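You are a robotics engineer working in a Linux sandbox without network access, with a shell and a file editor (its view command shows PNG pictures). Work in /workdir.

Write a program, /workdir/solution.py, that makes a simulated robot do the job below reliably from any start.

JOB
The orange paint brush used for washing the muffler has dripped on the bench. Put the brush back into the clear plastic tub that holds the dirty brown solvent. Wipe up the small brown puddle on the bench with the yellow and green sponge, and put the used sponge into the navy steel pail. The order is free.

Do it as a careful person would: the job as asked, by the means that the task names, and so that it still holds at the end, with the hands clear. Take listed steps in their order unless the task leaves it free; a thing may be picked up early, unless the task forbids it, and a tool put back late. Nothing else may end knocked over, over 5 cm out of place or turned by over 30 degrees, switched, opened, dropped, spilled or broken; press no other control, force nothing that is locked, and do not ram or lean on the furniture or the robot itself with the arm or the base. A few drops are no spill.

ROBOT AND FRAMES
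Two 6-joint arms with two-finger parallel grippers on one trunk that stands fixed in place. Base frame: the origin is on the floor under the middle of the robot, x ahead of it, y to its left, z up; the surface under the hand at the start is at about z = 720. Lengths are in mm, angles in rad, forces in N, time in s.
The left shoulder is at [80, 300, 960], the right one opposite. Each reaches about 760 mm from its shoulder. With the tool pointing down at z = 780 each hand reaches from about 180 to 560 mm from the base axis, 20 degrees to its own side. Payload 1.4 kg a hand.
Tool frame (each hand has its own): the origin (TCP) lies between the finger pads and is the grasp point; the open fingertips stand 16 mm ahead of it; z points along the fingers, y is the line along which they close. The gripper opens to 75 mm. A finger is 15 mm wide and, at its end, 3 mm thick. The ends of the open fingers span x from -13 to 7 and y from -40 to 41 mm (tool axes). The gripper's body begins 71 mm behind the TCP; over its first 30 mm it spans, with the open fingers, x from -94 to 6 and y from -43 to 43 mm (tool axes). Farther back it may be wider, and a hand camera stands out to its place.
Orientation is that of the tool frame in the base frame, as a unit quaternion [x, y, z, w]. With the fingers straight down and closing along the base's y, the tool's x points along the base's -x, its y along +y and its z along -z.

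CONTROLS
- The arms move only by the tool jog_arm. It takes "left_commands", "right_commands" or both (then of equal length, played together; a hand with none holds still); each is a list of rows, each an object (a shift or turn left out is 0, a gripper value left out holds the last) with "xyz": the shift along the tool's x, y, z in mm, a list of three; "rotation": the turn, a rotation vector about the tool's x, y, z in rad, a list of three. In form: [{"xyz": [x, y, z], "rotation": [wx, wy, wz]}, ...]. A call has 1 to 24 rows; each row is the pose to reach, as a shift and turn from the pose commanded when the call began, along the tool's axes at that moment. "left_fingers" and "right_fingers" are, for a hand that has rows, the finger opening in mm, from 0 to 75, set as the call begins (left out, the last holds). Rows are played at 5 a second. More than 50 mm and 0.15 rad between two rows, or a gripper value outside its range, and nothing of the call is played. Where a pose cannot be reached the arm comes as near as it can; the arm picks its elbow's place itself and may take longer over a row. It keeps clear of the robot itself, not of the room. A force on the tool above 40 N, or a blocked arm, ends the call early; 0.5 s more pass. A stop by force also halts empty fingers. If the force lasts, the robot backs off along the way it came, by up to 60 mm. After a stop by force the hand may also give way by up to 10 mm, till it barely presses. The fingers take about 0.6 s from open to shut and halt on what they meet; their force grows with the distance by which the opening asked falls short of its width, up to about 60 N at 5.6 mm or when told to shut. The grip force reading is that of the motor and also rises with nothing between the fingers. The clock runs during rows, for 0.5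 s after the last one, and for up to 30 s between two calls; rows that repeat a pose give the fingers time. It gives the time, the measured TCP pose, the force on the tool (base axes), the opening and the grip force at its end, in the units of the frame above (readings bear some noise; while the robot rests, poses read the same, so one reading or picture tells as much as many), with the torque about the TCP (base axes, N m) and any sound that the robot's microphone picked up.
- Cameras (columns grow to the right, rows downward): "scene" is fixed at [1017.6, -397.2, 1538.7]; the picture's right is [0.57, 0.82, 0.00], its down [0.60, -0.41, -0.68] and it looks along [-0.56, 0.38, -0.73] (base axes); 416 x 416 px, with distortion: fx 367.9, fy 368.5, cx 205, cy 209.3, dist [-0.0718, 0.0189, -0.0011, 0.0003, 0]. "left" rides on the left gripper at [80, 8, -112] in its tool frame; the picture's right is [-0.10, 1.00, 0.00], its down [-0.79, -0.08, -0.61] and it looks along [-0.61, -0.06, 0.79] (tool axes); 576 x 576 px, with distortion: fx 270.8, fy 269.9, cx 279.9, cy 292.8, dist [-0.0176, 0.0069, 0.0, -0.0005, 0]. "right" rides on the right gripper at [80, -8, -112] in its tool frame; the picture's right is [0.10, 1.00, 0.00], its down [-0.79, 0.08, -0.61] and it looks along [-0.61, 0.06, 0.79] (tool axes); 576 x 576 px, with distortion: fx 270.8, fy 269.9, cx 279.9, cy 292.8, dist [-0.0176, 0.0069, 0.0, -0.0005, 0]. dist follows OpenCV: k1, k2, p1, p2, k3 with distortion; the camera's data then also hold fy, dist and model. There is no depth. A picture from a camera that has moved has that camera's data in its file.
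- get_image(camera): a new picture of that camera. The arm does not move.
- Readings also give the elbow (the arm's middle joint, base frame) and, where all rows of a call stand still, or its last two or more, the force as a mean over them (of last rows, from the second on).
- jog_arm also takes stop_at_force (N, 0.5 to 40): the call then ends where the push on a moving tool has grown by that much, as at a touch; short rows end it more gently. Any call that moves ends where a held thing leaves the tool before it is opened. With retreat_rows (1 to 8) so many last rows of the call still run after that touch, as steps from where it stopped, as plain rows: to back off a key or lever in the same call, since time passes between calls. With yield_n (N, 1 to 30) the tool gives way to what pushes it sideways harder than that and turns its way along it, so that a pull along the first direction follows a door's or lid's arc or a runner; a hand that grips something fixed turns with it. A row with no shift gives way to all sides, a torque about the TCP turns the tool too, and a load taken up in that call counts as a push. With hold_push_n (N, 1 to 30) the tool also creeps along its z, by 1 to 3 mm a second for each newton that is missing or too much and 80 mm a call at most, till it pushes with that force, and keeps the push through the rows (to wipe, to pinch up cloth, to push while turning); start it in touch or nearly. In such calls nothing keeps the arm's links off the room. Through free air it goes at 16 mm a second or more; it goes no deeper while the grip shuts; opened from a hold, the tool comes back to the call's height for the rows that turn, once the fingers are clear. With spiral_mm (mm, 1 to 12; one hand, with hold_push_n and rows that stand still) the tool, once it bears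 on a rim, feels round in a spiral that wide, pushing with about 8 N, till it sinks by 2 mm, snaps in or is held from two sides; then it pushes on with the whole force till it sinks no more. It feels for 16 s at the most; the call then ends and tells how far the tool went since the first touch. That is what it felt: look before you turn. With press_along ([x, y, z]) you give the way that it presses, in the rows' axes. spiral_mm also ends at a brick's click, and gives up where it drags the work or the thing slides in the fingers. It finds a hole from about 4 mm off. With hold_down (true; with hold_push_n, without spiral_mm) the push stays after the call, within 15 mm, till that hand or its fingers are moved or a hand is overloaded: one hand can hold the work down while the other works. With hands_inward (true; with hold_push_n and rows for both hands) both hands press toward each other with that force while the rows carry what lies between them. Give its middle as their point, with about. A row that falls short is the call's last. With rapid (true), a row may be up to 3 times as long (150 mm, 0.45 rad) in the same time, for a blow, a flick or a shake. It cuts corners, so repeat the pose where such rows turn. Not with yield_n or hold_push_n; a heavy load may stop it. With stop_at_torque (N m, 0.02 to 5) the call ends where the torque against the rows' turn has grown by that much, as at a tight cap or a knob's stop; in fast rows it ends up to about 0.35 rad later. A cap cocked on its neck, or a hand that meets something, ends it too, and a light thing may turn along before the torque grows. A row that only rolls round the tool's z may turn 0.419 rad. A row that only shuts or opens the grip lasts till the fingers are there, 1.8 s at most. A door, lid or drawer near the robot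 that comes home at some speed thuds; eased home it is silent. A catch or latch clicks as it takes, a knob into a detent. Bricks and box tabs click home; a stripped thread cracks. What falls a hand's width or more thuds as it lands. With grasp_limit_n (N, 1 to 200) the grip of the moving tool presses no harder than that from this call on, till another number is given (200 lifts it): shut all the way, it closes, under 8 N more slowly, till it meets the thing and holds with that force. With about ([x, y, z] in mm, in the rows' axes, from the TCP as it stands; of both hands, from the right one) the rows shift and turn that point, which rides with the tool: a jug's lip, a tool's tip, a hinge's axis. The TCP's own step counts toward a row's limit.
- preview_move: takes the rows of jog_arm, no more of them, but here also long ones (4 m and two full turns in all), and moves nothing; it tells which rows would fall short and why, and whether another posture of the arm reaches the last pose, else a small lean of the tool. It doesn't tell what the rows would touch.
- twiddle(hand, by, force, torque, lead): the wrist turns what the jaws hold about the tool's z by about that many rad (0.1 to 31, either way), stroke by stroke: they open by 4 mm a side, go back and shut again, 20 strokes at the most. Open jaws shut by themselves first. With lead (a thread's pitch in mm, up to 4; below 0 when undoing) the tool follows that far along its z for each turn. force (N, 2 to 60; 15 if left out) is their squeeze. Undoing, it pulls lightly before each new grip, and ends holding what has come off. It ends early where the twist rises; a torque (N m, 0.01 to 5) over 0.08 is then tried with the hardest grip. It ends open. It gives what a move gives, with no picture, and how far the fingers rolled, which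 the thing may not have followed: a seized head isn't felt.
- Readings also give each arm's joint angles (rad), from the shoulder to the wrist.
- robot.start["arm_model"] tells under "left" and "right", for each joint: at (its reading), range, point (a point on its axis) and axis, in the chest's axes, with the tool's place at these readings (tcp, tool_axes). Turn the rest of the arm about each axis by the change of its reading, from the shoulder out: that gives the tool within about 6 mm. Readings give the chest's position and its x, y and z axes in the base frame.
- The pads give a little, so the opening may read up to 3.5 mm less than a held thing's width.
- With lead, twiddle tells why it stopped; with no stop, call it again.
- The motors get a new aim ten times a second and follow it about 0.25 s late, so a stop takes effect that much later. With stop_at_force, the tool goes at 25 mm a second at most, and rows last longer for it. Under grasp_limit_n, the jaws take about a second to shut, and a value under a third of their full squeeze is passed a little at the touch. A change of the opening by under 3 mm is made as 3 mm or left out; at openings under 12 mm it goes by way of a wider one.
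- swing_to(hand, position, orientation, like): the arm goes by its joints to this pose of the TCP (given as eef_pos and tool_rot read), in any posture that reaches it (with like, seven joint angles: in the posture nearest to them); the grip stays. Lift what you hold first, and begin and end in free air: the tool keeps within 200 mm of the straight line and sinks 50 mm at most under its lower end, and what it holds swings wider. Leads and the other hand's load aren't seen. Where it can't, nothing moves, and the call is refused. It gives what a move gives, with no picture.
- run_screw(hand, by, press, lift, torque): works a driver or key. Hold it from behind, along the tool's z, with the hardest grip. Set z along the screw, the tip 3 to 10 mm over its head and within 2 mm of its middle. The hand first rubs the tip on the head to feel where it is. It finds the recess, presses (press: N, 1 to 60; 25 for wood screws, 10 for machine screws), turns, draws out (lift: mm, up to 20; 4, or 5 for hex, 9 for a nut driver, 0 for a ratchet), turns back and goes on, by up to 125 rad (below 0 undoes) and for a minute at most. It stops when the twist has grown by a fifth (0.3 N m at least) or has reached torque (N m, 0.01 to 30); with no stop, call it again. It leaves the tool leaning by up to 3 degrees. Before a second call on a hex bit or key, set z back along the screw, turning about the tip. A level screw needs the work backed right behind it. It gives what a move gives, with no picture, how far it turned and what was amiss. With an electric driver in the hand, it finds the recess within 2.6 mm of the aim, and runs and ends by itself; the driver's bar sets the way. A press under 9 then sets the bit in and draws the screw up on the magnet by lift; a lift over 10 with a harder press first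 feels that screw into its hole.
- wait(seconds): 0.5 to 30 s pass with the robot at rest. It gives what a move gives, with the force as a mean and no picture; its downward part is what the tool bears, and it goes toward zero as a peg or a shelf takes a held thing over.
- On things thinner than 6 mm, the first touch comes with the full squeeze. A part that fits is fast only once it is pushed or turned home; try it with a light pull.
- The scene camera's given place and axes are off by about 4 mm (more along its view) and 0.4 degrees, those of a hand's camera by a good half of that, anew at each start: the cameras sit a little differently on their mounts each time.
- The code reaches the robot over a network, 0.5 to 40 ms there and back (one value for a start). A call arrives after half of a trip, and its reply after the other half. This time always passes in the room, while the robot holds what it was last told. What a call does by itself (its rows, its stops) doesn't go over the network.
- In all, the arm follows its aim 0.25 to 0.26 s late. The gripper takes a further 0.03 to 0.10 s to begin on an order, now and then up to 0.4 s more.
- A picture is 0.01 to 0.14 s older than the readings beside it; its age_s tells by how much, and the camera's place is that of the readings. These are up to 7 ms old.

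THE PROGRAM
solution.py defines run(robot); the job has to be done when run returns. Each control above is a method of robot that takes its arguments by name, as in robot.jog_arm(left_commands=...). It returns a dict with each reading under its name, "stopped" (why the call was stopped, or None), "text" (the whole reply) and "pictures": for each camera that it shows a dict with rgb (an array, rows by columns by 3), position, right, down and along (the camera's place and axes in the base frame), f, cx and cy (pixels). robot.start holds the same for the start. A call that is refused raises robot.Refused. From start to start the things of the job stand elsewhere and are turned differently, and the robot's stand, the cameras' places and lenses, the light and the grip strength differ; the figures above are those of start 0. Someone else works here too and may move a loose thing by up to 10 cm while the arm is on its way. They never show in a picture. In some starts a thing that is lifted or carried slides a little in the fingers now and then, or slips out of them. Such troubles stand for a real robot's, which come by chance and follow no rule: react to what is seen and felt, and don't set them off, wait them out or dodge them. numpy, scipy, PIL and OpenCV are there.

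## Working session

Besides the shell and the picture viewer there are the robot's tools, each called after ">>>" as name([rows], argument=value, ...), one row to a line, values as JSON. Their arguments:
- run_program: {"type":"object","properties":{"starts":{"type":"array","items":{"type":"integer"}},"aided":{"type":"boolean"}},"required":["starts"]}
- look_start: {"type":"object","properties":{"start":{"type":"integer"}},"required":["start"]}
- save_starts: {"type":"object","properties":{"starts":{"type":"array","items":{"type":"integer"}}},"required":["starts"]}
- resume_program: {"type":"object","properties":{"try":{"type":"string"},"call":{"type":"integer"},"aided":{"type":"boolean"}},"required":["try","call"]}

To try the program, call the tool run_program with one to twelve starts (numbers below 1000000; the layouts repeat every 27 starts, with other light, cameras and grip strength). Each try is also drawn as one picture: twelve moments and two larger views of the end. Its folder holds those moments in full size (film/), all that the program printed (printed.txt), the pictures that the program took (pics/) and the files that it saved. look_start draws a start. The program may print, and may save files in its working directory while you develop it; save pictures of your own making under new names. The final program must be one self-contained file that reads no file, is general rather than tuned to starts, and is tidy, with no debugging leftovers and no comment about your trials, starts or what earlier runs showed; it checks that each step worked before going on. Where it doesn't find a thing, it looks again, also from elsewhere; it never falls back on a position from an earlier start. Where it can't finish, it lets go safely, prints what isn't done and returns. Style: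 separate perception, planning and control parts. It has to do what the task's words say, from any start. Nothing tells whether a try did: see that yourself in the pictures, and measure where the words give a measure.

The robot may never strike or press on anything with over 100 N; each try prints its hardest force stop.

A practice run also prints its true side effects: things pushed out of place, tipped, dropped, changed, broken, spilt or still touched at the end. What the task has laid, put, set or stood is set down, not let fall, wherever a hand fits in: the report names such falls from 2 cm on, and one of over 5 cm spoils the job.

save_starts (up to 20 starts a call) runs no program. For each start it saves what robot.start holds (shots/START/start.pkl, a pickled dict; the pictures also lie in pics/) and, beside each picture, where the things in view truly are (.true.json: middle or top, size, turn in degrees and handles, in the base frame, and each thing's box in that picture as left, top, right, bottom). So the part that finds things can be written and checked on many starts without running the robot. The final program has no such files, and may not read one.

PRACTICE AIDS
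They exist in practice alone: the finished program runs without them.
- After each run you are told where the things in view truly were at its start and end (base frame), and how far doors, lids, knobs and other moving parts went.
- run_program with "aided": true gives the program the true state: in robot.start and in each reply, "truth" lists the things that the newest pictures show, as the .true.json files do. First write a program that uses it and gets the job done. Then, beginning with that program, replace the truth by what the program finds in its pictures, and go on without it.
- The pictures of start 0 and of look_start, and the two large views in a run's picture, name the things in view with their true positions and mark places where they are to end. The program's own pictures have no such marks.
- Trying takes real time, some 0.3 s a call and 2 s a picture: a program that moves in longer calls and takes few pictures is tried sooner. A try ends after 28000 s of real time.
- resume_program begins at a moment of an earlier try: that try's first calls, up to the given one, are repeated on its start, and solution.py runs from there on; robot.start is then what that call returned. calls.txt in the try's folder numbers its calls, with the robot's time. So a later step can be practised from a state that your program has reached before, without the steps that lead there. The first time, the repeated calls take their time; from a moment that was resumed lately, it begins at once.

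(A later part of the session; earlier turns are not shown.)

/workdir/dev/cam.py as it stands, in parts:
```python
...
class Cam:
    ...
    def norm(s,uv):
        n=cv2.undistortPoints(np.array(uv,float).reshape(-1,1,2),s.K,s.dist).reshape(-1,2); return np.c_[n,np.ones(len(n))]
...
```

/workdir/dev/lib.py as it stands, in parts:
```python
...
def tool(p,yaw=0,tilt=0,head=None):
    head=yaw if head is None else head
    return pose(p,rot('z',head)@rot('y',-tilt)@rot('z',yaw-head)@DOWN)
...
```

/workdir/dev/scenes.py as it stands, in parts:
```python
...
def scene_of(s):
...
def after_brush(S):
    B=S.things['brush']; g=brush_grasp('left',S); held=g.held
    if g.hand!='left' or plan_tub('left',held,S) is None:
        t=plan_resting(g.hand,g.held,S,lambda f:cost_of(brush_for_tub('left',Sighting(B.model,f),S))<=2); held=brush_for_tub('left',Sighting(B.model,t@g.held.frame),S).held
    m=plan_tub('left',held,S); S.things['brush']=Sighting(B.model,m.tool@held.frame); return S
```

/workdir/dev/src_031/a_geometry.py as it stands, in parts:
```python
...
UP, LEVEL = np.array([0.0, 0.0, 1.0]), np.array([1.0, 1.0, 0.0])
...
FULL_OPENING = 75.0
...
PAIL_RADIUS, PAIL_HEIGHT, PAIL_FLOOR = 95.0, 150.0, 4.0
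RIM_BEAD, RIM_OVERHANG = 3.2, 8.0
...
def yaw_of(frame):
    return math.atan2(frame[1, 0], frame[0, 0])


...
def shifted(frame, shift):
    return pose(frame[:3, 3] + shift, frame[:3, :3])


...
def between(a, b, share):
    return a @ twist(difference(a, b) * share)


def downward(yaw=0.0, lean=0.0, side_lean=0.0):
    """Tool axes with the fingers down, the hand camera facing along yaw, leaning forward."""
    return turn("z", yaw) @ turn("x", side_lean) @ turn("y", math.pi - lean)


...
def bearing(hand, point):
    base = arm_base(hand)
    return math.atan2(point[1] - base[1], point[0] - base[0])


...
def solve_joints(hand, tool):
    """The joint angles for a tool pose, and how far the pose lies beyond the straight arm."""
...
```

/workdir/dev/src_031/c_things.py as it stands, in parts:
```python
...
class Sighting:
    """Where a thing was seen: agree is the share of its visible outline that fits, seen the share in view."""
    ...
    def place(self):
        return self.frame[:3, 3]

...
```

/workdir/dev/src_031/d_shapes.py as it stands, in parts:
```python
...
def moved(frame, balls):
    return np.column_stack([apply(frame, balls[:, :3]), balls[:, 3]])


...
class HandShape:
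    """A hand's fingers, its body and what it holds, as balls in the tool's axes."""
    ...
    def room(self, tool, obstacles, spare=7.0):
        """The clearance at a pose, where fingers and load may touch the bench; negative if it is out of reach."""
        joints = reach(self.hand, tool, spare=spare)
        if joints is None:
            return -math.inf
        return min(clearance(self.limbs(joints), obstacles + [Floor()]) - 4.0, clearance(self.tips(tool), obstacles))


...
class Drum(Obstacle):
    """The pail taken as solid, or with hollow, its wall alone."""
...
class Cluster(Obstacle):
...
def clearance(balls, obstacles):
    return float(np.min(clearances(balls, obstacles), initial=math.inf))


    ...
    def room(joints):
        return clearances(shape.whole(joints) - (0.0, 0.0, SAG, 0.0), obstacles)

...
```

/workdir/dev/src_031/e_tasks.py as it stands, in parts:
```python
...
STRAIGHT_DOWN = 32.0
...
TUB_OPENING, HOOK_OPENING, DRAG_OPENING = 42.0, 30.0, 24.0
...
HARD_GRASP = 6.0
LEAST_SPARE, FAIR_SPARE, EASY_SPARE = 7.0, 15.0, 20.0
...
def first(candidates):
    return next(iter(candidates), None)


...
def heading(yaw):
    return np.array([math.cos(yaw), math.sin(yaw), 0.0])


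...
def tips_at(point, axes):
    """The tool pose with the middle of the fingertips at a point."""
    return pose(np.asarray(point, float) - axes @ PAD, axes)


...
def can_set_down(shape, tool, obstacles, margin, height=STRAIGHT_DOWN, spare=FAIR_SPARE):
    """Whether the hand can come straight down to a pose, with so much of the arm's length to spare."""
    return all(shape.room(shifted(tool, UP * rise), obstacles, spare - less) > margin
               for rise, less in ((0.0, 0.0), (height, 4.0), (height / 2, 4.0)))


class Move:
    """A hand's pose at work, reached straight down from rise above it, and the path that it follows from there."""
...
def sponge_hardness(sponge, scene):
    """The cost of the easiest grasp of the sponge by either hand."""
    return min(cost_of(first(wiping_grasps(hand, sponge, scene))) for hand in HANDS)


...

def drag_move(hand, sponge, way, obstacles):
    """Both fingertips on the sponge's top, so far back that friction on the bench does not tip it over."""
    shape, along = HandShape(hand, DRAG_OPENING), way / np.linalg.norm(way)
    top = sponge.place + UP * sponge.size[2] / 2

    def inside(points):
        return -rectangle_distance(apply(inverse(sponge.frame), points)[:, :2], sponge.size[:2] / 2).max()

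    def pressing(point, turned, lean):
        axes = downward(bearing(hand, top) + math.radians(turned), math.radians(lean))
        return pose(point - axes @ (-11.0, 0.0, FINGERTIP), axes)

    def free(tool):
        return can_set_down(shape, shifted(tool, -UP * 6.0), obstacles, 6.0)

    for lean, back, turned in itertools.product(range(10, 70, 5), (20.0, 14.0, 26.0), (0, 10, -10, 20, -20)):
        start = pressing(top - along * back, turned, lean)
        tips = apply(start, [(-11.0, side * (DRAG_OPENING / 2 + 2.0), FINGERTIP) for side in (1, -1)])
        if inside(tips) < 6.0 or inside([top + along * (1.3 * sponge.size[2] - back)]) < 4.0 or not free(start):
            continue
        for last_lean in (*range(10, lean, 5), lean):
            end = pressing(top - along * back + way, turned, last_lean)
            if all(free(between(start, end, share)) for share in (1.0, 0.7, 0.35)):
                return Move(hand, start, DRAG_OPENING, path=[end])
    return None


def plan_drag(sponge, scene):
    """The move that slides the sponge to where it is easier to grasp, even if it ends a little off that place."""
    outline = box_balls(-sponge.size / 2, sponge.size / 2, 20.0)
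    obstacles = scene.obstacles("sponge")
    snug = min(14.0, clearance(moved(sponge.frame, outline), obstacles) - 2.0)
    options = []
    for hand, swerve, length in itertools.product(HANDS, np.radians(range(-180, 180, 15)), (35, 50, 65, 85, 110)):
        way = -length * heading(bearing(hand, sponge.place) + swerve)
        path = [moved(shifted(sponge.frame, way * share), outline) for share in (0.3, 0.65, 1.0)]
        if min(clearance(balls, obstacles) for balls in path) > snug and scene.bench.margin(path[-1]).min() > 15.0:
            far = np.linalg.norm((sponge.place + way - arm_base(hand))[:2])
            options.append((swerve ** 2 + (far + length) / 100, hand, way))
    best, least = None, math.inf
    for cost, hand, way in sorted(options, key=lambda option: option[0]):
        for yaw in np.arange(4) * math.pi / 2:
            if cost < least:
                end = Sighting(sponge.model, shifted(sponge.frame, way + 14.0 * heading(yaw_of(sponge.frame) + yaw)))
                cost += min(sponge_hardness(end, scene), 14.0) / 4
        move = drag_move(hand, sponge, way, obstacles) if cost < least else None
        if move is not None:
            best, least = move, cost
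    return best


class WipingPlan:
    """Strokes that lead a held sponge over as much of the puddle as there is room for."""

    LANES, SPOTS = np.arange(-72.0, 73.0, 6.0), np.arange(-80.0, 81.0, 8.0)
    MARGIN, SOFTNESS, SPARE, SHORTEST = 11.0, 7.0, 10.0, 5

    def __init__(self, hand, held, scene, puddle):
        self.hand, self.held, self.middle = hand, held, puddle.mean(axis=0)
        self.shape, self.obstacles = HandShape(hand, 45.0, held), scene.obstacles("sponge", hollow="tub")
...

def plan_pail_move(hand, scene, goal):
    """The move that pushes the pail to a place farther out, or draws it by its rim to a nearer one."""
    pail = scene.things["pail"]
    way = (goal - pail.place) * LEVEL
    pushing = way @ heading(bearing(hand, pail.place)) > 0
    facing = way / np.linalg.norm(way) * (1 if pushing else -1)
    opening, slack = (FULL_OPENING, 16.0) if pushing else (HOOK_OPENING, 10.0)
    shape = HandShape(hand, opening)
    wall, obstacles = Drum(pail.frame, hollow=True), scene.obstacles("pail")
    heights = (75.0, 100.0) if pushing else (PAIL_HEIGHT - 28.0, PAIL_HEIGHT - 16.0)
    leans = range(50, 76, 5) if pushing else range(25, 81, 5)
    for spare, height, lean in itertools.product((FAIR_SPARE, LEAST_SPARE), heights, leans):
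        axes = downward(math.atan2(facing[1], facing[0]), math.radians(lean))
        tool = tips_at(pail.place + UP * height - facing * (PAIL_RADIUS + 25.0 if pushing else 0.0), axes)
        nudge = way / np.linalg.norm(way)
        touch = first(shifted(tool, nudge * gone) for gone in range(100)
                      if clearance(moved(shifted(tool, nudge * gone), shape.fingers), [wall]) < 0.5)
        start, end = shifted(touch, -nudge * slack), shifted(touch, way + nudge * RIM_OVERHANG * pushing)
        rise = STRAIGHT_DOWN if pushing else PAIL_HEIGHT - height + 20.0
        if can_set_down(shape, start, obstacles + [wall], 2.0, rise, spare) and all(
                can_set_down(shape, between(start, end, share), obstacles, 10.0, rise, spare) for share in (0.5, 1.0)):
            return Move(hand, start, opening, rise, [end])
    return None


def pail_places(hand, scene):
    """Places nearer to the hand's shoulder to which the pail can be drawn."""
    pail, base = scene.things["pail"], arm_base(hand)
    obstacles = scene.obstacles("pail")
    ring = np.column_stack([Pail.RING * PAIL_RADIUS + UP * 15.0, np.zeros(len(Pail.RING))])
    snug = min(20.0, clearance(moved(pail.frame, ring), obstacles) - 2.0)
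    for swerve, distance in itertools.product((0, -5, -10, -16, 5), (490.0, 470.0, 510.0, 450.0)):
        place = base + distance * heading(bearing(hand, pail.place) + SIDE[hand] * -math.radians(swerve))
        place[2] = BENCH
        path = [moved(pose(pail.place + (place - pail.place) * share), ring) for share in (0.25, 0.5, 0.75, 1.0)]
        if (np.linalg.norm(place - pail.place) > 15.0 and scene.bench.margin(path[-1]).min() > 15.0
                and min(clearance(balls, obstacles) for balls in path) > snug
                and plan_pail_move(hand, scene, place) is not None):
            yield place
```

```bash
cd /workdir; python3 - <<'EOF'
import re
p='src/e_tasks.py'; s=open(p).read()
s=s.replace('''def drag_move(hand, sponge, way, obstacles):''','''def drag_move(hand, sponge, way, obstacles, spare):''')
s=s.replace('''        return can_set_down(shape, shifted(tool, -UP * 6.0), obstacles, 6.0)
''','''        return can_set_down(shape, shifted(tool, -UP * 6.0), obstacles, 6.0, spare=spare)
''')
old=s[s.index("    best, least = None, math.inf\n    for cost, hand, way in sorted(options"):s.index("class WipingPlan")]
new='''    best, least, hardness = None, math.inf, sponge_hardness(sponge, scene)
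    for cost, hand, way in sorted(options, key=lambda option: option[0]):
        limit = min(least, cost + hardness)
        move = drag_move(hand, sponge, way, obstacles, FAIR_SPARE) if cost < limit else None
        if move is None and cost + HARD_GRASP < limit:
            move, cost = drag_move(hand, sponge, way, obstacles, LEAST_SPARE), cost + HARD_GRASP
        for yaw in yaw_of(sponge.frame) + np.arange(4) * math.pi / 2:
            if move is not None and cost < limit:
                end = Sighting(sponge.model, shifted(sponge.frame, way + 14.0 * heading(yaw)))
                cost += min(sponge_hardness(end, scene), 14.0) / 4
        if move is not None and cost < limit:
            best, least = move, cost
    return best


'''
s=s.replace(old,new)
open(p,'w').write(s)
EOF
cat > dev/tdrag2.py <<'EOF'
exec(open('/workdir/dev/scenes.py').read())
import time
for L,name,xy in [(4,None,None),(10,None,None),(14,None,None),(21,None,None),(23,None,None),(4,'sponge',(683,139)),(10,'tub',(548,194))]:
    S=after_brush(scene_of(108+L))
    if name:
        d=np.r_[np.array(xy)-S.things[name].place[:2],0]
        for n in [name]+(['brush'] if name=='tub' else []): S.things[n]=Sighting(S.things[n].model,shifted(S.things[n].frame,d))
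    for k in range(5):
        sp=S.things['sponge']; t=time.time(); h=sponge_hardness(sp,S)
        if h<=HARD_GRASP: print(L,name,'  ok',sp.place[:2],'hard %.1f'%h); break
        m=plan_drag(sp,S)
        print(L,name,sp.place[:2],'hard %.1f'%h,m and ((m.path[0]-m.tool)[:2,3],'spare %.0f'%-solve_joints(m.hand,m.tool)[1],'lean %.0f'%np.degrees(np.arccos(-m.tool[2,2]))),'%.1fs'%(time.time()-t),flush=True)
        if m is None: break
        S.things['sponge']=Sighting(sp.model,shifted(sp.frame,(m.path[0]-m.tool)[:3,3]))
EOF
OMP_NUM_THREADS=1 timeout 550 python3 dev/tdrag2.py
```

```text
4 None [687.  71.] hard 11.0 (array([-107.,    9.]), 'spare 28', 'lean 50') 4.8s
4 None   ok [580.  80.] hard 2.5
10 None [674. 198.] hard inf (array([-63.,  53.]), 'spare 28', 'lean 40') 5.8s
10 None   ok [610. 251.] hard 4.0
14 None [645. 105.] hard inf (array([-100.,   33.]), 'spare 20', 'lean 35') 1.0s
14 None   ok [545. 138.] hard 0.0
21 None [623.   3.] hard 7.7 (array([-94.,  50.]), 'spare 19', 'lean 40') 3.3s
21 None   ok [529.  52.] hard 1.2
23 None [674.   9.] hard inf (array([-106.,   19.]), 'spare 18', 'lean 50') 9.6s
23 None   ok [569.  28.] hard 4.1
4 sponge [683. 139.] hard 13.7 None 7.6s
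10 tub [674. 198.] hard inf (array([-3., 35.]), 'spare 7', 'lean 30') 6.4s
10 tub [670. 233.] hard inf (array([ -4., -35.]), 'spare 20', 'lean 30') 4.0s
10 tub [666. 199.] hard inf (array([ 6., 35.]), 'spare 18', 'lean 30') 5.6s
10 tub [672. 233.] hard inf (array([ -4., -35.]), 'spare 18', 'lean 30') 3.9s
10 tub [668. 198.] hard inf (array([ 6., 35.]), 'spare 18', 'lean 30') 5.4s
```

```bash
cd /workdir; cp dev/src_031/e_tasks.py src/e_tasks.py; python3 - <<'EOF'
p='src/e_tasks.py'; s=open(p).read()
old=s[s.index("    best, least = None, math.inf\n    for cost, hand, way in sorted(options"):s.index("class WipingPlan")]
new='''    best, least, hardness = None, math.inf, sponge_hardness(sponge, scene)
    for cost, hand, way in sorted(options, key=lambda option: option[0]):
        limit = min(least, cost + hardness)
        move = drag_move(hand, sponge, way, obstacles) if cost < limit else None
        for yaw in yaw_of(sponge.frame) + np.arange(4) * math.pi / 2:
            if move is not None and cost < limit:
                end = Sighting(sponge.model, shifted(sponge.frame, way + 14.0 * heading(yaw)))
                cost += min(sponge_hardness(end, scene), 14.0) / 4
        if move is not None and cost < limit:
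            best, least = move, cost
    return best


'''
s=s.replace(old,new)
old=s[s.index("def plan_pail_move"):s.index("def pail_places")]
new='''def pail_move(hand, scene, way, hooked):
    """The move that slides the pail a way, with the fingertips hooked inside its rim or else set behind its wall."""
    pail, along = scene.things["pail"], way / np.linalg.norm(way)
    facing = along * math.copysign(1.0, way @ heading(bearing(hand, pail.place)))
    opening, slack = (HOOK_OPENING, 10.0) if hooked else (FULL_OPENING, 16.0)
    shape = HandShape(hand, opening)
    wall, obstacles = Drum(pail.frame, hollow=True), scene.obstacles("pail")
    heights = (PAIL_HEIGHT - 28.0, PAIL_HEIGHT - 16.0) if hooked else (75.0, 100.0)
    leans = range(25, 81, 5) if hooked else range(50, 76, 5)
    for spare, height, lean in itertools.product((FAIR_SPARE, LEAST_SPARE), heights, leans):
        axes = downward(math.atan2(facing[1], facing[0]), math.radians(lean))
        tool = tips_at(pail.place + UP * height - along * (0.0 if hooked else PAIL_RADIUS + 25.0), axes)
        touch = first(shifted(tool, along * gone) for gone in range(100)
                      if clearance(moved(shifted(tool, along * gone), shape.fingers), [wall]) < 0.5)
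        start, end = shifted(touch, -along * slack), shifted(touch, way + along * (0.0 if hooked else RIM_OVERHANG))
        rise = PAIL_HEIGHT - height + 20.0 if hooked else STRAIGHT_DOWN
        if can_set_down(shape, start, obstacles + [wall], 2.0, rise, spare) and all(
                can_set_down(shape, between(start, end, share), obstacles, 10.0, rise, spare) for share in (0.5, 1.0)):
            return Move(hand, start, opening, rise, [end])
    return None


def plan_pail_move(hand, scene, goal):
    """The move that slides the pail to a place; to one farther out it is pushed from behind, if there is room."""
    place = scene.things["pail"].place
    way = (goal - place) * LEVEL
    push = pail_move(hand, scene, way, hooked=False) if way @ heading(bearing(hand, place)) > 0 else None
    return push or pail_move(hand, scene, way, hooked=True)


'''
s=s.replace(old,new)
open(p,'w').write(s)
EOF
OMP_NUM_THREADS=1 timeout 250 python3 dev/tdrag2.py & OMP_NUM_THREADS=1 timeout 250 python3 dev/fake.py 100 100 -v | tail -32; wait
```

```text
>> take brush
   at brush left [ 382. -153.] cost 4.0
   held left [-16.   0.  11.] 0 spare 29
>> lean_brush
   at tub left [417. 190.] cost 0.0
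>> take sponge
   at sponge left [611.  68.] cost 4.6
   held left [-16.   0.  16.] -25 spare 15
>> wipe
   share 1.00 0
>> lay
   now sponge [381. -32.] 90
>> move_pail
   at pail right [ 638. -171.] cost 0.0
   now pail [ 539. -209.] -1
>> take sponge
   at sponge right [379. -35.] cost 0.0
   held right [-31.   0.  16.] 0 spare 103
>> lower_sponge
MOVED pail [ 539. -209.] [ 461. -224.]
   at pail right [ 462. -219.] cost 6.2
>> move_pail
   at pail right [ 462. -220.] cost 0.0
   now pail [ 640. -156.] 0
100 L19 ok take3 lean1 wipe1 lay1 move2 lowe1 fall 6 pail off 192 2s MOVED pail [ 539. -209.] [ 461. -224.]  
4 None [687.  71.] hard 11.0 (array([-107.,    9.]), 'spare 28', 'lean 50') 5.0s
4 None   ok [580.  80.] hard 2.5
10 None [674. 198.] hard inf (array([-63.,  53.]), 'spare 28', 'lean 40') 5.0s
10 None   ok [610. 251.] hard 4.0
14 None [645. 105.] hard inf (array([-100.,   33.]), 'spare 20', 'lean 35') 1.0s
14 None   ok [545. 138.] hard 0.0
21 None [623.   3.] hard 7.7 (array([-94.,  50.]), 'spare 19', 'lean 40') 3.3s
21 None   ok [529.  52.] hard 1.2
23 None [674.   9.] hard inf (array([-106.,   19.]), 'spare 18', 'lean 50') 9.6s
23 None   ok [569.  28.] hard 4.1
4 sponge [683. 139.] hard 13.7 None 3.9s
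10 tub [674. 198.] hard inf None 2.7s
```

```bash
cd /workdir; cat > dev/exp_hook.py <<'EOF'

_ppm=plan_pail_move
def plan_pail_move(hand, scene, goal):
    return pail_move(hand, scene, (goal - scene.things["pail"].place) * LEVEL, hooked=True) or _ppm(hand,scene,goal)
EOF
./build.sh a-h dev/dbg.py dev/exp_hook.py; python3 -c "import ast;ast.parse(open('solution.py').read())"; sed -n 1,248p src/b_camera.py
```

```text
# ======================================================================================
# Perception: pictures and calibration
# ======================================================================================

WORK_AREA = (220.0, 900.0, -500.0, 440.0)


class Sheet:
    """A level grid of points over the bench on which pictures are laid out."""

    def __init__(self, area=WORK_AREA, cell=1.0):
        self.corner, self.cell = np.array([area[0], area[2]]), cell
        self.x, self.y = np.meshgrid(np.arange(area[0], area[1], cell), np.arange(area[2], area[3], cell))

    @classmethod
    def around(cls, point, half, cell=1.0):
        return cls((point[0] - half, point[0] + half, point[1] - half, point[1] + half), cell)

    def points(self, height):
        return np.stack([self.x, self.y, np.full_like(self.x, height)], axis=-1)

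    def to_bench(self, cells):
        return self.corner + np.asarray(cells, float) * self.cell

    def to_cells(self, points):
        return (np.asarray(points, float)[..., :2] - self.corner) / self.cell


class View:
    """One picture with its lens and its camera's pose, which the calibration refines."""

    def __init__(self, camera, picture):
        self.camera = camera
        self.rgb = np.ascontiguousarray(picture["rgb"], dtype=np.uint8)
        u, _, v = np.linalg.svd(np.array([picture["right"], picture["down"], picture["along"]], float).T)
        self.given = pose(picture["position"], u @ v)
        self.pose = self.given
        self.focal = float(picture["f"])
        self.lens = np.array([[self.focal, 0, picture["cx"]],
                              [0, picture.get("fy", self.focal), picture["cy"]], [0, 0, 1]], float)
        self.distortion = np.array(picture.get("dist", np.zeros(5)), float)
        self.open = np.ones(self.rgb.shape[:2], np.uint8)
        self.joints, self.colours, self.masks, self.found = None, None, {}, {}

    @property
    def position(self):
        return self.pose[:3, 3]

    def project(self, points):
        local = (np.asarray(points, float) - self.position) @ self.pose[:3, :3]
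        depth = np.maximum(local[..., 2], 1e-3)
        x, y = np.clip(local[..., 0] / depth, -1.6, 1.6), np.clip(local[..., 1] / depth, -1.6, 1.6)
        k1, k2, p1, p2, k3 = self.distortion
        r = x * x + y * y
        radial = 1 + r * (k1 + r * (k2 + r * k3))
        column = self.lens[0, 0] * (x * radial + 2 * p1 * x * y + p2 * (r + 2 * x * x)) + self.lens[0, 2]
        row = self.lens[1, 1] * (y * radial + p1 * (r + 2 * y * y) + 2 * p2 * x * y) + self.lens[1, 2]
        return np.where(local[..., 2:] > 1.0, np.stack([column, row], axis=-1), -1000.0)

    def rays(self, pixels):
        """The directions of pixels in the camera's axes."""
        flat = cv2.undistortPoints(np.array(pixels, float).reshape(-1, 1, 2), self.lens, self.distortion)
        return np.c_[flat.reshape(-1, 2), np.ones(len(flat))]

    def land(self, rays, height):
        """Where rays meet the level plane at that height."""
        directions = rays @ self.pose[:3, :3].T
        return self.position + directions * ((height - self.position[2]) / np.minimum(directions[:, 2:], -1e-3))

    def sample(self, image, points):
        """The image's values at a two-dimensional array of points in space; 0 outside."""
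        pixels = self.project(points).astype(np.float32)
        return cv2.remap(image, pixels[..., 0], pixels[..., 1], cv2.INTER_LINEAR)

    def sees(self, points):
        """Whether points fall in the picture and clear of the camera's own hand."""
        points = np.asarray(points, float)
        grid = points if points.ndim == 3 else points.reshape(1, -1, 3)
        return (self.sample(self.open * 255, grid) == 255).reshape(points.shape[:-1])

    def footprint(self, points):
        """The length that one pixel covers on a level surface at these points."""
        offset = np.asarray(points, float) - self.position
        return np.sum(offset ** 2, axis=-1) / (self.focal * np.maximum(-offset[..., 2], 1.0))

    def hide(self, points, grow=3):
        """Marks the outline of a convex body as hidden."""
        local = (points - self.position) @ self.pose[:3, :3]
        pixels = self.project(points[local[:, 2] > 5.0])
        if len(pixels) >= 3:
            hull = cv2.convexHull(pixels.astype(np.int32))
            cv2.fillConvexPoly(self.open, hull, 0)
            cv2.polylines(self.open, [hull], True, 0, 2 * grow)

    def hide_balls(self, balls):
        """Marks balls (x, y, z, radius) as hidden."""
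        depths = (balls[:, :3] - self.position) @ self.pose[:3, 2]
        for pixel, depth, radius in zip(self.project(balls[:, :3]), depths, balls[:, 3]):
            if depth > 40.0:
                cv2.circle(self.open, (int(pixel[0]), int(pixel[1])), int(self.focal * (radius + 8.0) / depth), 0, -1)


def blur(image, sigma):
    return cv2.GaussianBlur(np.asarray(image, np.float32), (0, 0), sigma)


def masked_blur(image, mask, sigma):
    return blur(image * mask, sigma) / (blur(mask, sigma) + 1e-6)


class Calibration:
    """Fits the arms' joint offsets and the cameras' mounts so that all pictures agree on the bench's marks."""

    HAND_SPREAD = np.r_[np.radians([1.5, 0.8, 1.2, 1.5, 1.5, 1.5]), 2.5, 2.5, 3.0, np.radians([0.3] * 3)]
    SCENE_SPREAD = np.r_[4.0, 4.0, 8.0, np.radians([0.4] * 3)]
    HAND_PLAY = np.r_[1.2, 1.2, 1.2, np.radians([0.25] * 3)]
    SCENE_PLAY = np.r_[0.05, 0.05, 0.05, np.radians([0.005] * 3)]
    SLOTS = {"left": slice(0, 12), "right": slice(12, 24), "scene": slice(24, 30)}
    PARTNERS = 7

    def __init__(self, mounts):
        self.mounts = mounts
        self.spread = np.r_[self.HAND_SPREAD, self.HAND_SPREAD, self.SCENE_SPREAD]
        self.errors = np.zeros(len(self.spread))
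        self.views, self.marks, self.pairs = [], [], []
        self.sheet = Sheet(cell=1.25)
        self.sift = cv2.SIFT_create(1200, contrastThreshold=0.02)

    def joint_offsets(self, hand):
        return self.errors[self.SLOTS[hand]][:6]

    def true_pose(self, hand, read):
        return tool_pose(hand, solve_joints(hand, read)[0] + self.joint_offsets(hand))

    def read_pose(self, hand, true):
        return tool_pose(hand, solve_joints(hand, true)[0] - self.joint_offsets(hand))

    def camera_mount(self, hand):
        return self.mounts[hand] @ twist(self.errors[self.SLOTS[hand]][6:])

    def predict(self, view, errors=None):
        own = (self.errors if errors is None else errors)[self.SLOTS[view.camera]]
        if view.camera == "scene":
            return view.given @ twist(own)
        return tool_pose(view.camera, view.joints + own[:6]) @ self.mounts[view.camera] @ twist(own[6:])

    def add(self, view):
        marks = self._find_marks(view)
        if marks is None:
            return
        found = [(other, self._match(view, marks, other)) for other in range(len(self.views))
                 if "scene" != view.camera or "scene" != self.views[other].camera]
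        found = sorted((item for item in found if item[1] is not None),
                       key=lambda item: (self.views[item[0]].camera != "scene", -len(item[1][0])))
        for other, (mine, theirs) in found[:self.PARTNERS]:
            self.pairs.append((len(self.views), other, marks[0][mine], self.marks[other][0][theirs]))
        self.views.append(view)
        self.marks.append(marks)

    def _find_marks(self, view):
        points = self.sheet.points(BENCH)
        usable = view.sees(points) & (view.footprint(points) < 5.0)
        usable = cv2.erode(usable.astype(np.uint8), np.ones((7, 7), np.uint8))
        grey = cv2.cvtColor(view.rgb, cv2.COLOR_RGB2GRAY).astype(np.float32)
        shade = blur(np.log(view.sample(blur(grey, 0.6), points) + 8.0), 0.8)
        detail = np.clip(128 + 500 * (shade - masked_blur(shade, usable, 12)) * usable, 0, 255).astype(np.uint8)
        spots = {}
        for spot in self.sift.detect(detail, usable):
            spot.angle = 0.0
            spots[spot.pt] = spot
        if len(spots) < 12:
            return None
        spots, looks = self.sift.compute(detail, list(spots.values()))
        places = self.sheet.to_bench([spot.pt for spot in spots])
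        return view.rays(view.project(np.c_[places, np.full(len(places), BENCH)])), looks

    def _match(self, view, marks, other):
        here = view.land(marks[0], BENCH)[:, :2]
        there = self.views[other].land(self.marks[other][0], BENCH)[:, :2]
        a, b = marks[1], self.marks[other][1]
        unlike = np.sum(a * a, axis=1)[:, None] + np.sum(b * b, axis=1) - 2 * a @ b.T
        apart = np.sum(here ** 2, axis=1)[:, None] + np.sum(there ** 2, axis=1) - 2 * here @ there.T
        unlike[apart > 70.0 ** 2] = 1e8
        best, second = np.partition(unlike, 1, axis=1)[:, :2].T
        mine = np.flatnonzero((best < 0.64 * second) & (best < 330.0 ** 2))
        if len(mine) < 12:
            return None
        theirs = np.argmin(unlike[mine], axis=1)
        _, agree = cv2.findHomography(here[mine], there[theirs], cv2.RANSAC, 2.0)
        if agree is None or agree.sum() < 12:
            return None
        keep = np.flatnonzero(agree)
        keep = keep[::len(keep) // 60 + 1]
        return mine[keep], theirs[keep]

    @staticmethod
    def _landing(view, rays):
        """Where rays meet the bench, how that changes with the camera's pose, and its blur."""
        points = view.land(rays, BENCH)
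        arms = points - view.position
        axes = view.pose[:3, :3].T
        motion = np.concatenate([np.broadcast_to(axes, (len(arms), 3, 3)), np.cross(axes, arms[:, None])], axis=1)
        slide = motion[..., :2] - motion[..., 2:] * (arms[:, :2] / arms[:, 2:])[:, None]
        return points[:, :2], slide.transpose(0, 2, 1), view.footprint(points)

    def solve(self, rounds=7):
        shared = len(self.errors)
        size = shared + 6 * len(self.views)
        block = [np.arange(6) + shared + 6 * index for index in range(len(self.views))]
        for left_over in reversed(range(rounds)):
            normal, gradient = np.zeros((size, size)), np.zeros(size)

            def account(columns, slopes, misfit):
                normal[np.ix_(columns, columns)] += slopes.T @ slopes
                gradient[columns] += slopes.T @ misfit

            account(np.arange(shared), np.diag(1 / self.spread), self.errors / self.spread)
            for view, columns in zip(self.views, block):
                play = self.SCENE_PLAY if view.camera == "scene" else self.HAND_PLAY
                own = np.arange(shared)[self.SLOTS[view.camera]]
                expected = self.predict(view)
                slopes = np.array([difference(expected, self.predict(view, self.errors + nudge)) / nudge.sum()
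                                   for nudge in np.diag(self.spread * 0.05)[own]]).T
                account(np.r_[own, columns], np.c_[-slopes, np.eye(6)] / play[:, None],
                        difference(expected, view.pose) / play)
            tolerance = max(1.0, 2.5 ** (left_over - 2))
            for a, b, rays_a, rays_b in self.pairs:
                place_a, slope_a, blur_a = self._landing(self.views[a], rays_a)
                place_b, slope_b, blur_b = self._landing(self.views[b], rays_b)
                noise = 0.5 + 0.4 * np.hypot(blur_a, blur_b)
                gap = np.linalg.norm(place_a - place_b, axis=1) / (noise * tolerance)
                weight = 1 / (noise * np.sqrt(1 + gap ** 2))
                slopes = np.concatenate([slope_a, -slope_b], axis=2) * weight[:, None, None]
                account(np.r_[block[a], block[b]], slopes.reshape(-1, 12),
                        ((place_a - place_b) * weight[:, None]).ravel())
            step = -np.linalg.solve(normal, gradient)
            self.errors = self.errors + step[:shared]
            for view, columns in zip(self.views, block):
                view.pose = view.pose @ twist(step[columns])


def hide_own_hand(view, tool, width):
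    for side in (1, -1):
        view.hide(apply(tool, finger_corners(side, width)), grow=6)
    view.hide(apply(tool, box_corners((-94, -46, -101), (6, 46, -65))), grow=7)
    view.hide(apply(tool, box_corners((-75, -35, -200), (-10, 35, -90))), grow=9)
```

>>> run_program(starts=[8104,8119,8102,8126,8113,8106])

```text
start 8104: the program ran to its end; ended at 345 s after 196 calls; force stops 0; side effects: none; picture: runs/032_start8104/film.png
truly, at the start (base frame, mm): orange paint brush middle [463.0, -213.0, 726.0], turned 127.0 degrees; clear plastic tub middle [511.0, 185.0, 749.0], turned 110.0 degrees; sponge middle [685.0, 56.0, 736.0]; navy steel pail middle [785.0, -157.0, 795.0], turned 175.0 degrees; chrome heat shield middle [775.0, 235.0, 728.0], turned -76.0 degrees
truly, at the end (base frame, mm): orange paint brush middle [486.0, 176.0, 762.0], turned 18.0 degrees; clear plastic tub middle [511.0, 185.0, 749.0], turned 110.0 degrees; sponge middle [757.0, -149.0, 740.0]; navy steel pail middle [772.0, -170.0, 795.0], turned -180.0 degrees
t345 real845 pics53

start 8119: the program ran to its end; ended at 277 s after 187 calls; force stops 0; side effects: none; picture: runs/032_start8119/film.png
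truly, at the start (base frame, mm): orange paint brush middle [392.0, -150.0, 726.0], turned 37.0 degrees; clear plastic tub middle [428.0, 193.0, 749.0], turned 84.0 degrees; sponge middle [627.0, 71.0, 736.0]; navy steel pail middle [653.0, -173.0, 795.0], turned 61.0 degrees; chrome heat shield middle [725.0, 235.0, 728.0], turned -76.0 degrees; exhaust paint lid middle [725.0, 105.0, 722.0], turned -90.0 degrees
truly, at the end (base frame, mm): orange paint brush middle [408.0, 195.0, 760.0], turned -5.0 degrees; clear plastic tub middle [428.0, 193.0, 749.0], turned 84.0 degrees; sponge middle [630.0, -258.0, 740.0]; navy steel pail middle [645.0, -257.0, 795.0], turned 61.0 degrees
t277 real660 pics59 ['the pail has moved']

start 8102: the program ran to its end; ended at 302 s after 196 calls; force stops 0; side effects: none; picture: runs/032_start8102/film.png
truly, at the start (base frame, mm): orange paint brush middle [411.0, -172.0, 726.0], turned -146.0 degrees; clear plastic tub middle [526.0, 257.0, 749.0], turned 26.0 degrees; sponge middle [654.0, -6.0, 736.0]; navy steel pail middle [627.0, -194.0, 795.0], turned -4.0 degrees; chrome heat shield middle [725.0, 235.0, 728.0], turned -76.0 degrees; exhaust paint lid middle [725.0, 105.0, 722.0], turned -90.0 degrees
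truly, at the end (base frame, mm): orange paint brush middle [519.0, 277.0, 761.0], turned -64.0 degrees; clear plastic tub middle [526.0, 257.0, 749.0], turned 26.0 degrees; sponge middle [605.0, -198.0, 740.0]; navy steel pail middle [621.0, -193.0, 795.0], turned 0.0 degrees
t302 real738 pics59

start 8126: the program ran to its end; ended at 368 s after 254 calls; force stops 0; side effects: none; picture: runs/032_start8126/film.png
truly, at the start (base frame, mm): orange paint brush middle [378.0, -260.0, 726.0], turned 117.0 degrees; clear plastic tub middle [403.0, 261.0, 749.0], turned 67.0 degrees; sponge middle [611.0, 215.0, 736.0]; navy steel pail middle [705.0, -123.0, 795.0], turned -107.0 degrees; chrome heat shield middle [725.0, 235.0, 728.0], turned -76.0 degrees; exhaust paint lid middle [725.0, 105.0, 722.0], turned -90.0 degrees
truly, at the end (base frame, mm): orange paint brush middle [388.0, 267.0, 759.0], turned -21.0 degrees; clear plastic tub middle [403.0, 261.0, 749.0], turned 67.0 degrees; sponge middle [667.0, -131.0, 740.0]; navy steel pail middle [687.0, -125.0, 795.0], turned -108.0 degrees
t368 real916 pics86 ['the pail has moved', 'the pail has moved', 'the pail has moved', 'the pail has moved', 'the pail has moved']

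start 8113: the program ran to its end; ended at 326 s after 240 calls; force stops 0; side effects: none; picture: runs/032_start8113/film.png
truly, at the start (base frame, mm): orange paint brush middle [427.0, -370.0, 726.0], turned 125.0 degrees; clear plastic tub middle [482.0, 181.0, 749.0], turned -19.0 degrees; sponge middle [620.0, 121.0, 736.0]; navy steel pail middle [662.0, -205.0, 795.0], turned -20.0 degrees; chrome heat shield middle [725.0, 185.0, 728.0], turned -76.0 degrees; exhaust paint lid middle [725.0, 55.0, 722.0], turned -90.0 degrees
truly, at the end (base frame, mm): orange paint brush middle [474.0, 164.0, 760.0], turned 72.0 degrees; clear plastic tub middle [482.0, 181.0, 749.0], turned -19.0 degrees; sponge middle [622.0, -214.0, 740.0]; navy steel pail middle [640.0, -214.0, 795.0], turned -27.0 degrees
t326 real860 pics84 ['the pail has moved', 'the pail has moved', 'the pail has moved']

start 8106: the program ran to its end; ended at 351 s after 250 calls; force stops 0; side effects: none; picture: runs/032_start8106/film.png
truly, at the start (base frame, mm): orange paint brush middle [386.0, -253.0, 726.0], turned 46.0 degrees; clear plastic tub middle [450.0, 240.0, 749.0], turned 33.0 degrees; sponge middle [608.0, 155.0, 736.0]; navy steel pail middle [685.0, -108.0, 795.0], turned -159.0 degrees; chrome heat shield middle [725.0, 235.0, 728.0], turned -76.0 degrees; exhaust paint lid middle [725.0, 105.0, 722.0], turned -90.0 degrees
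truly, at the end (base frame, mm): orange paint brush middle [443.0, 259.0, 760.0], turned -57.0 degrees; clear plastic tub middle [450.0, 240.0, 749.0], turned 33.0 degrees; sponge middle [651.0, -123.0, 740.0]; navy steel pail middle [667.0, -115.0, 795.0], turned -152.0 degrees
t351 real929 pics87 ['the pail has moved', 'the pail has moved', 'the pail has moved', 'the pail has moved', 'the pail has moved']
```

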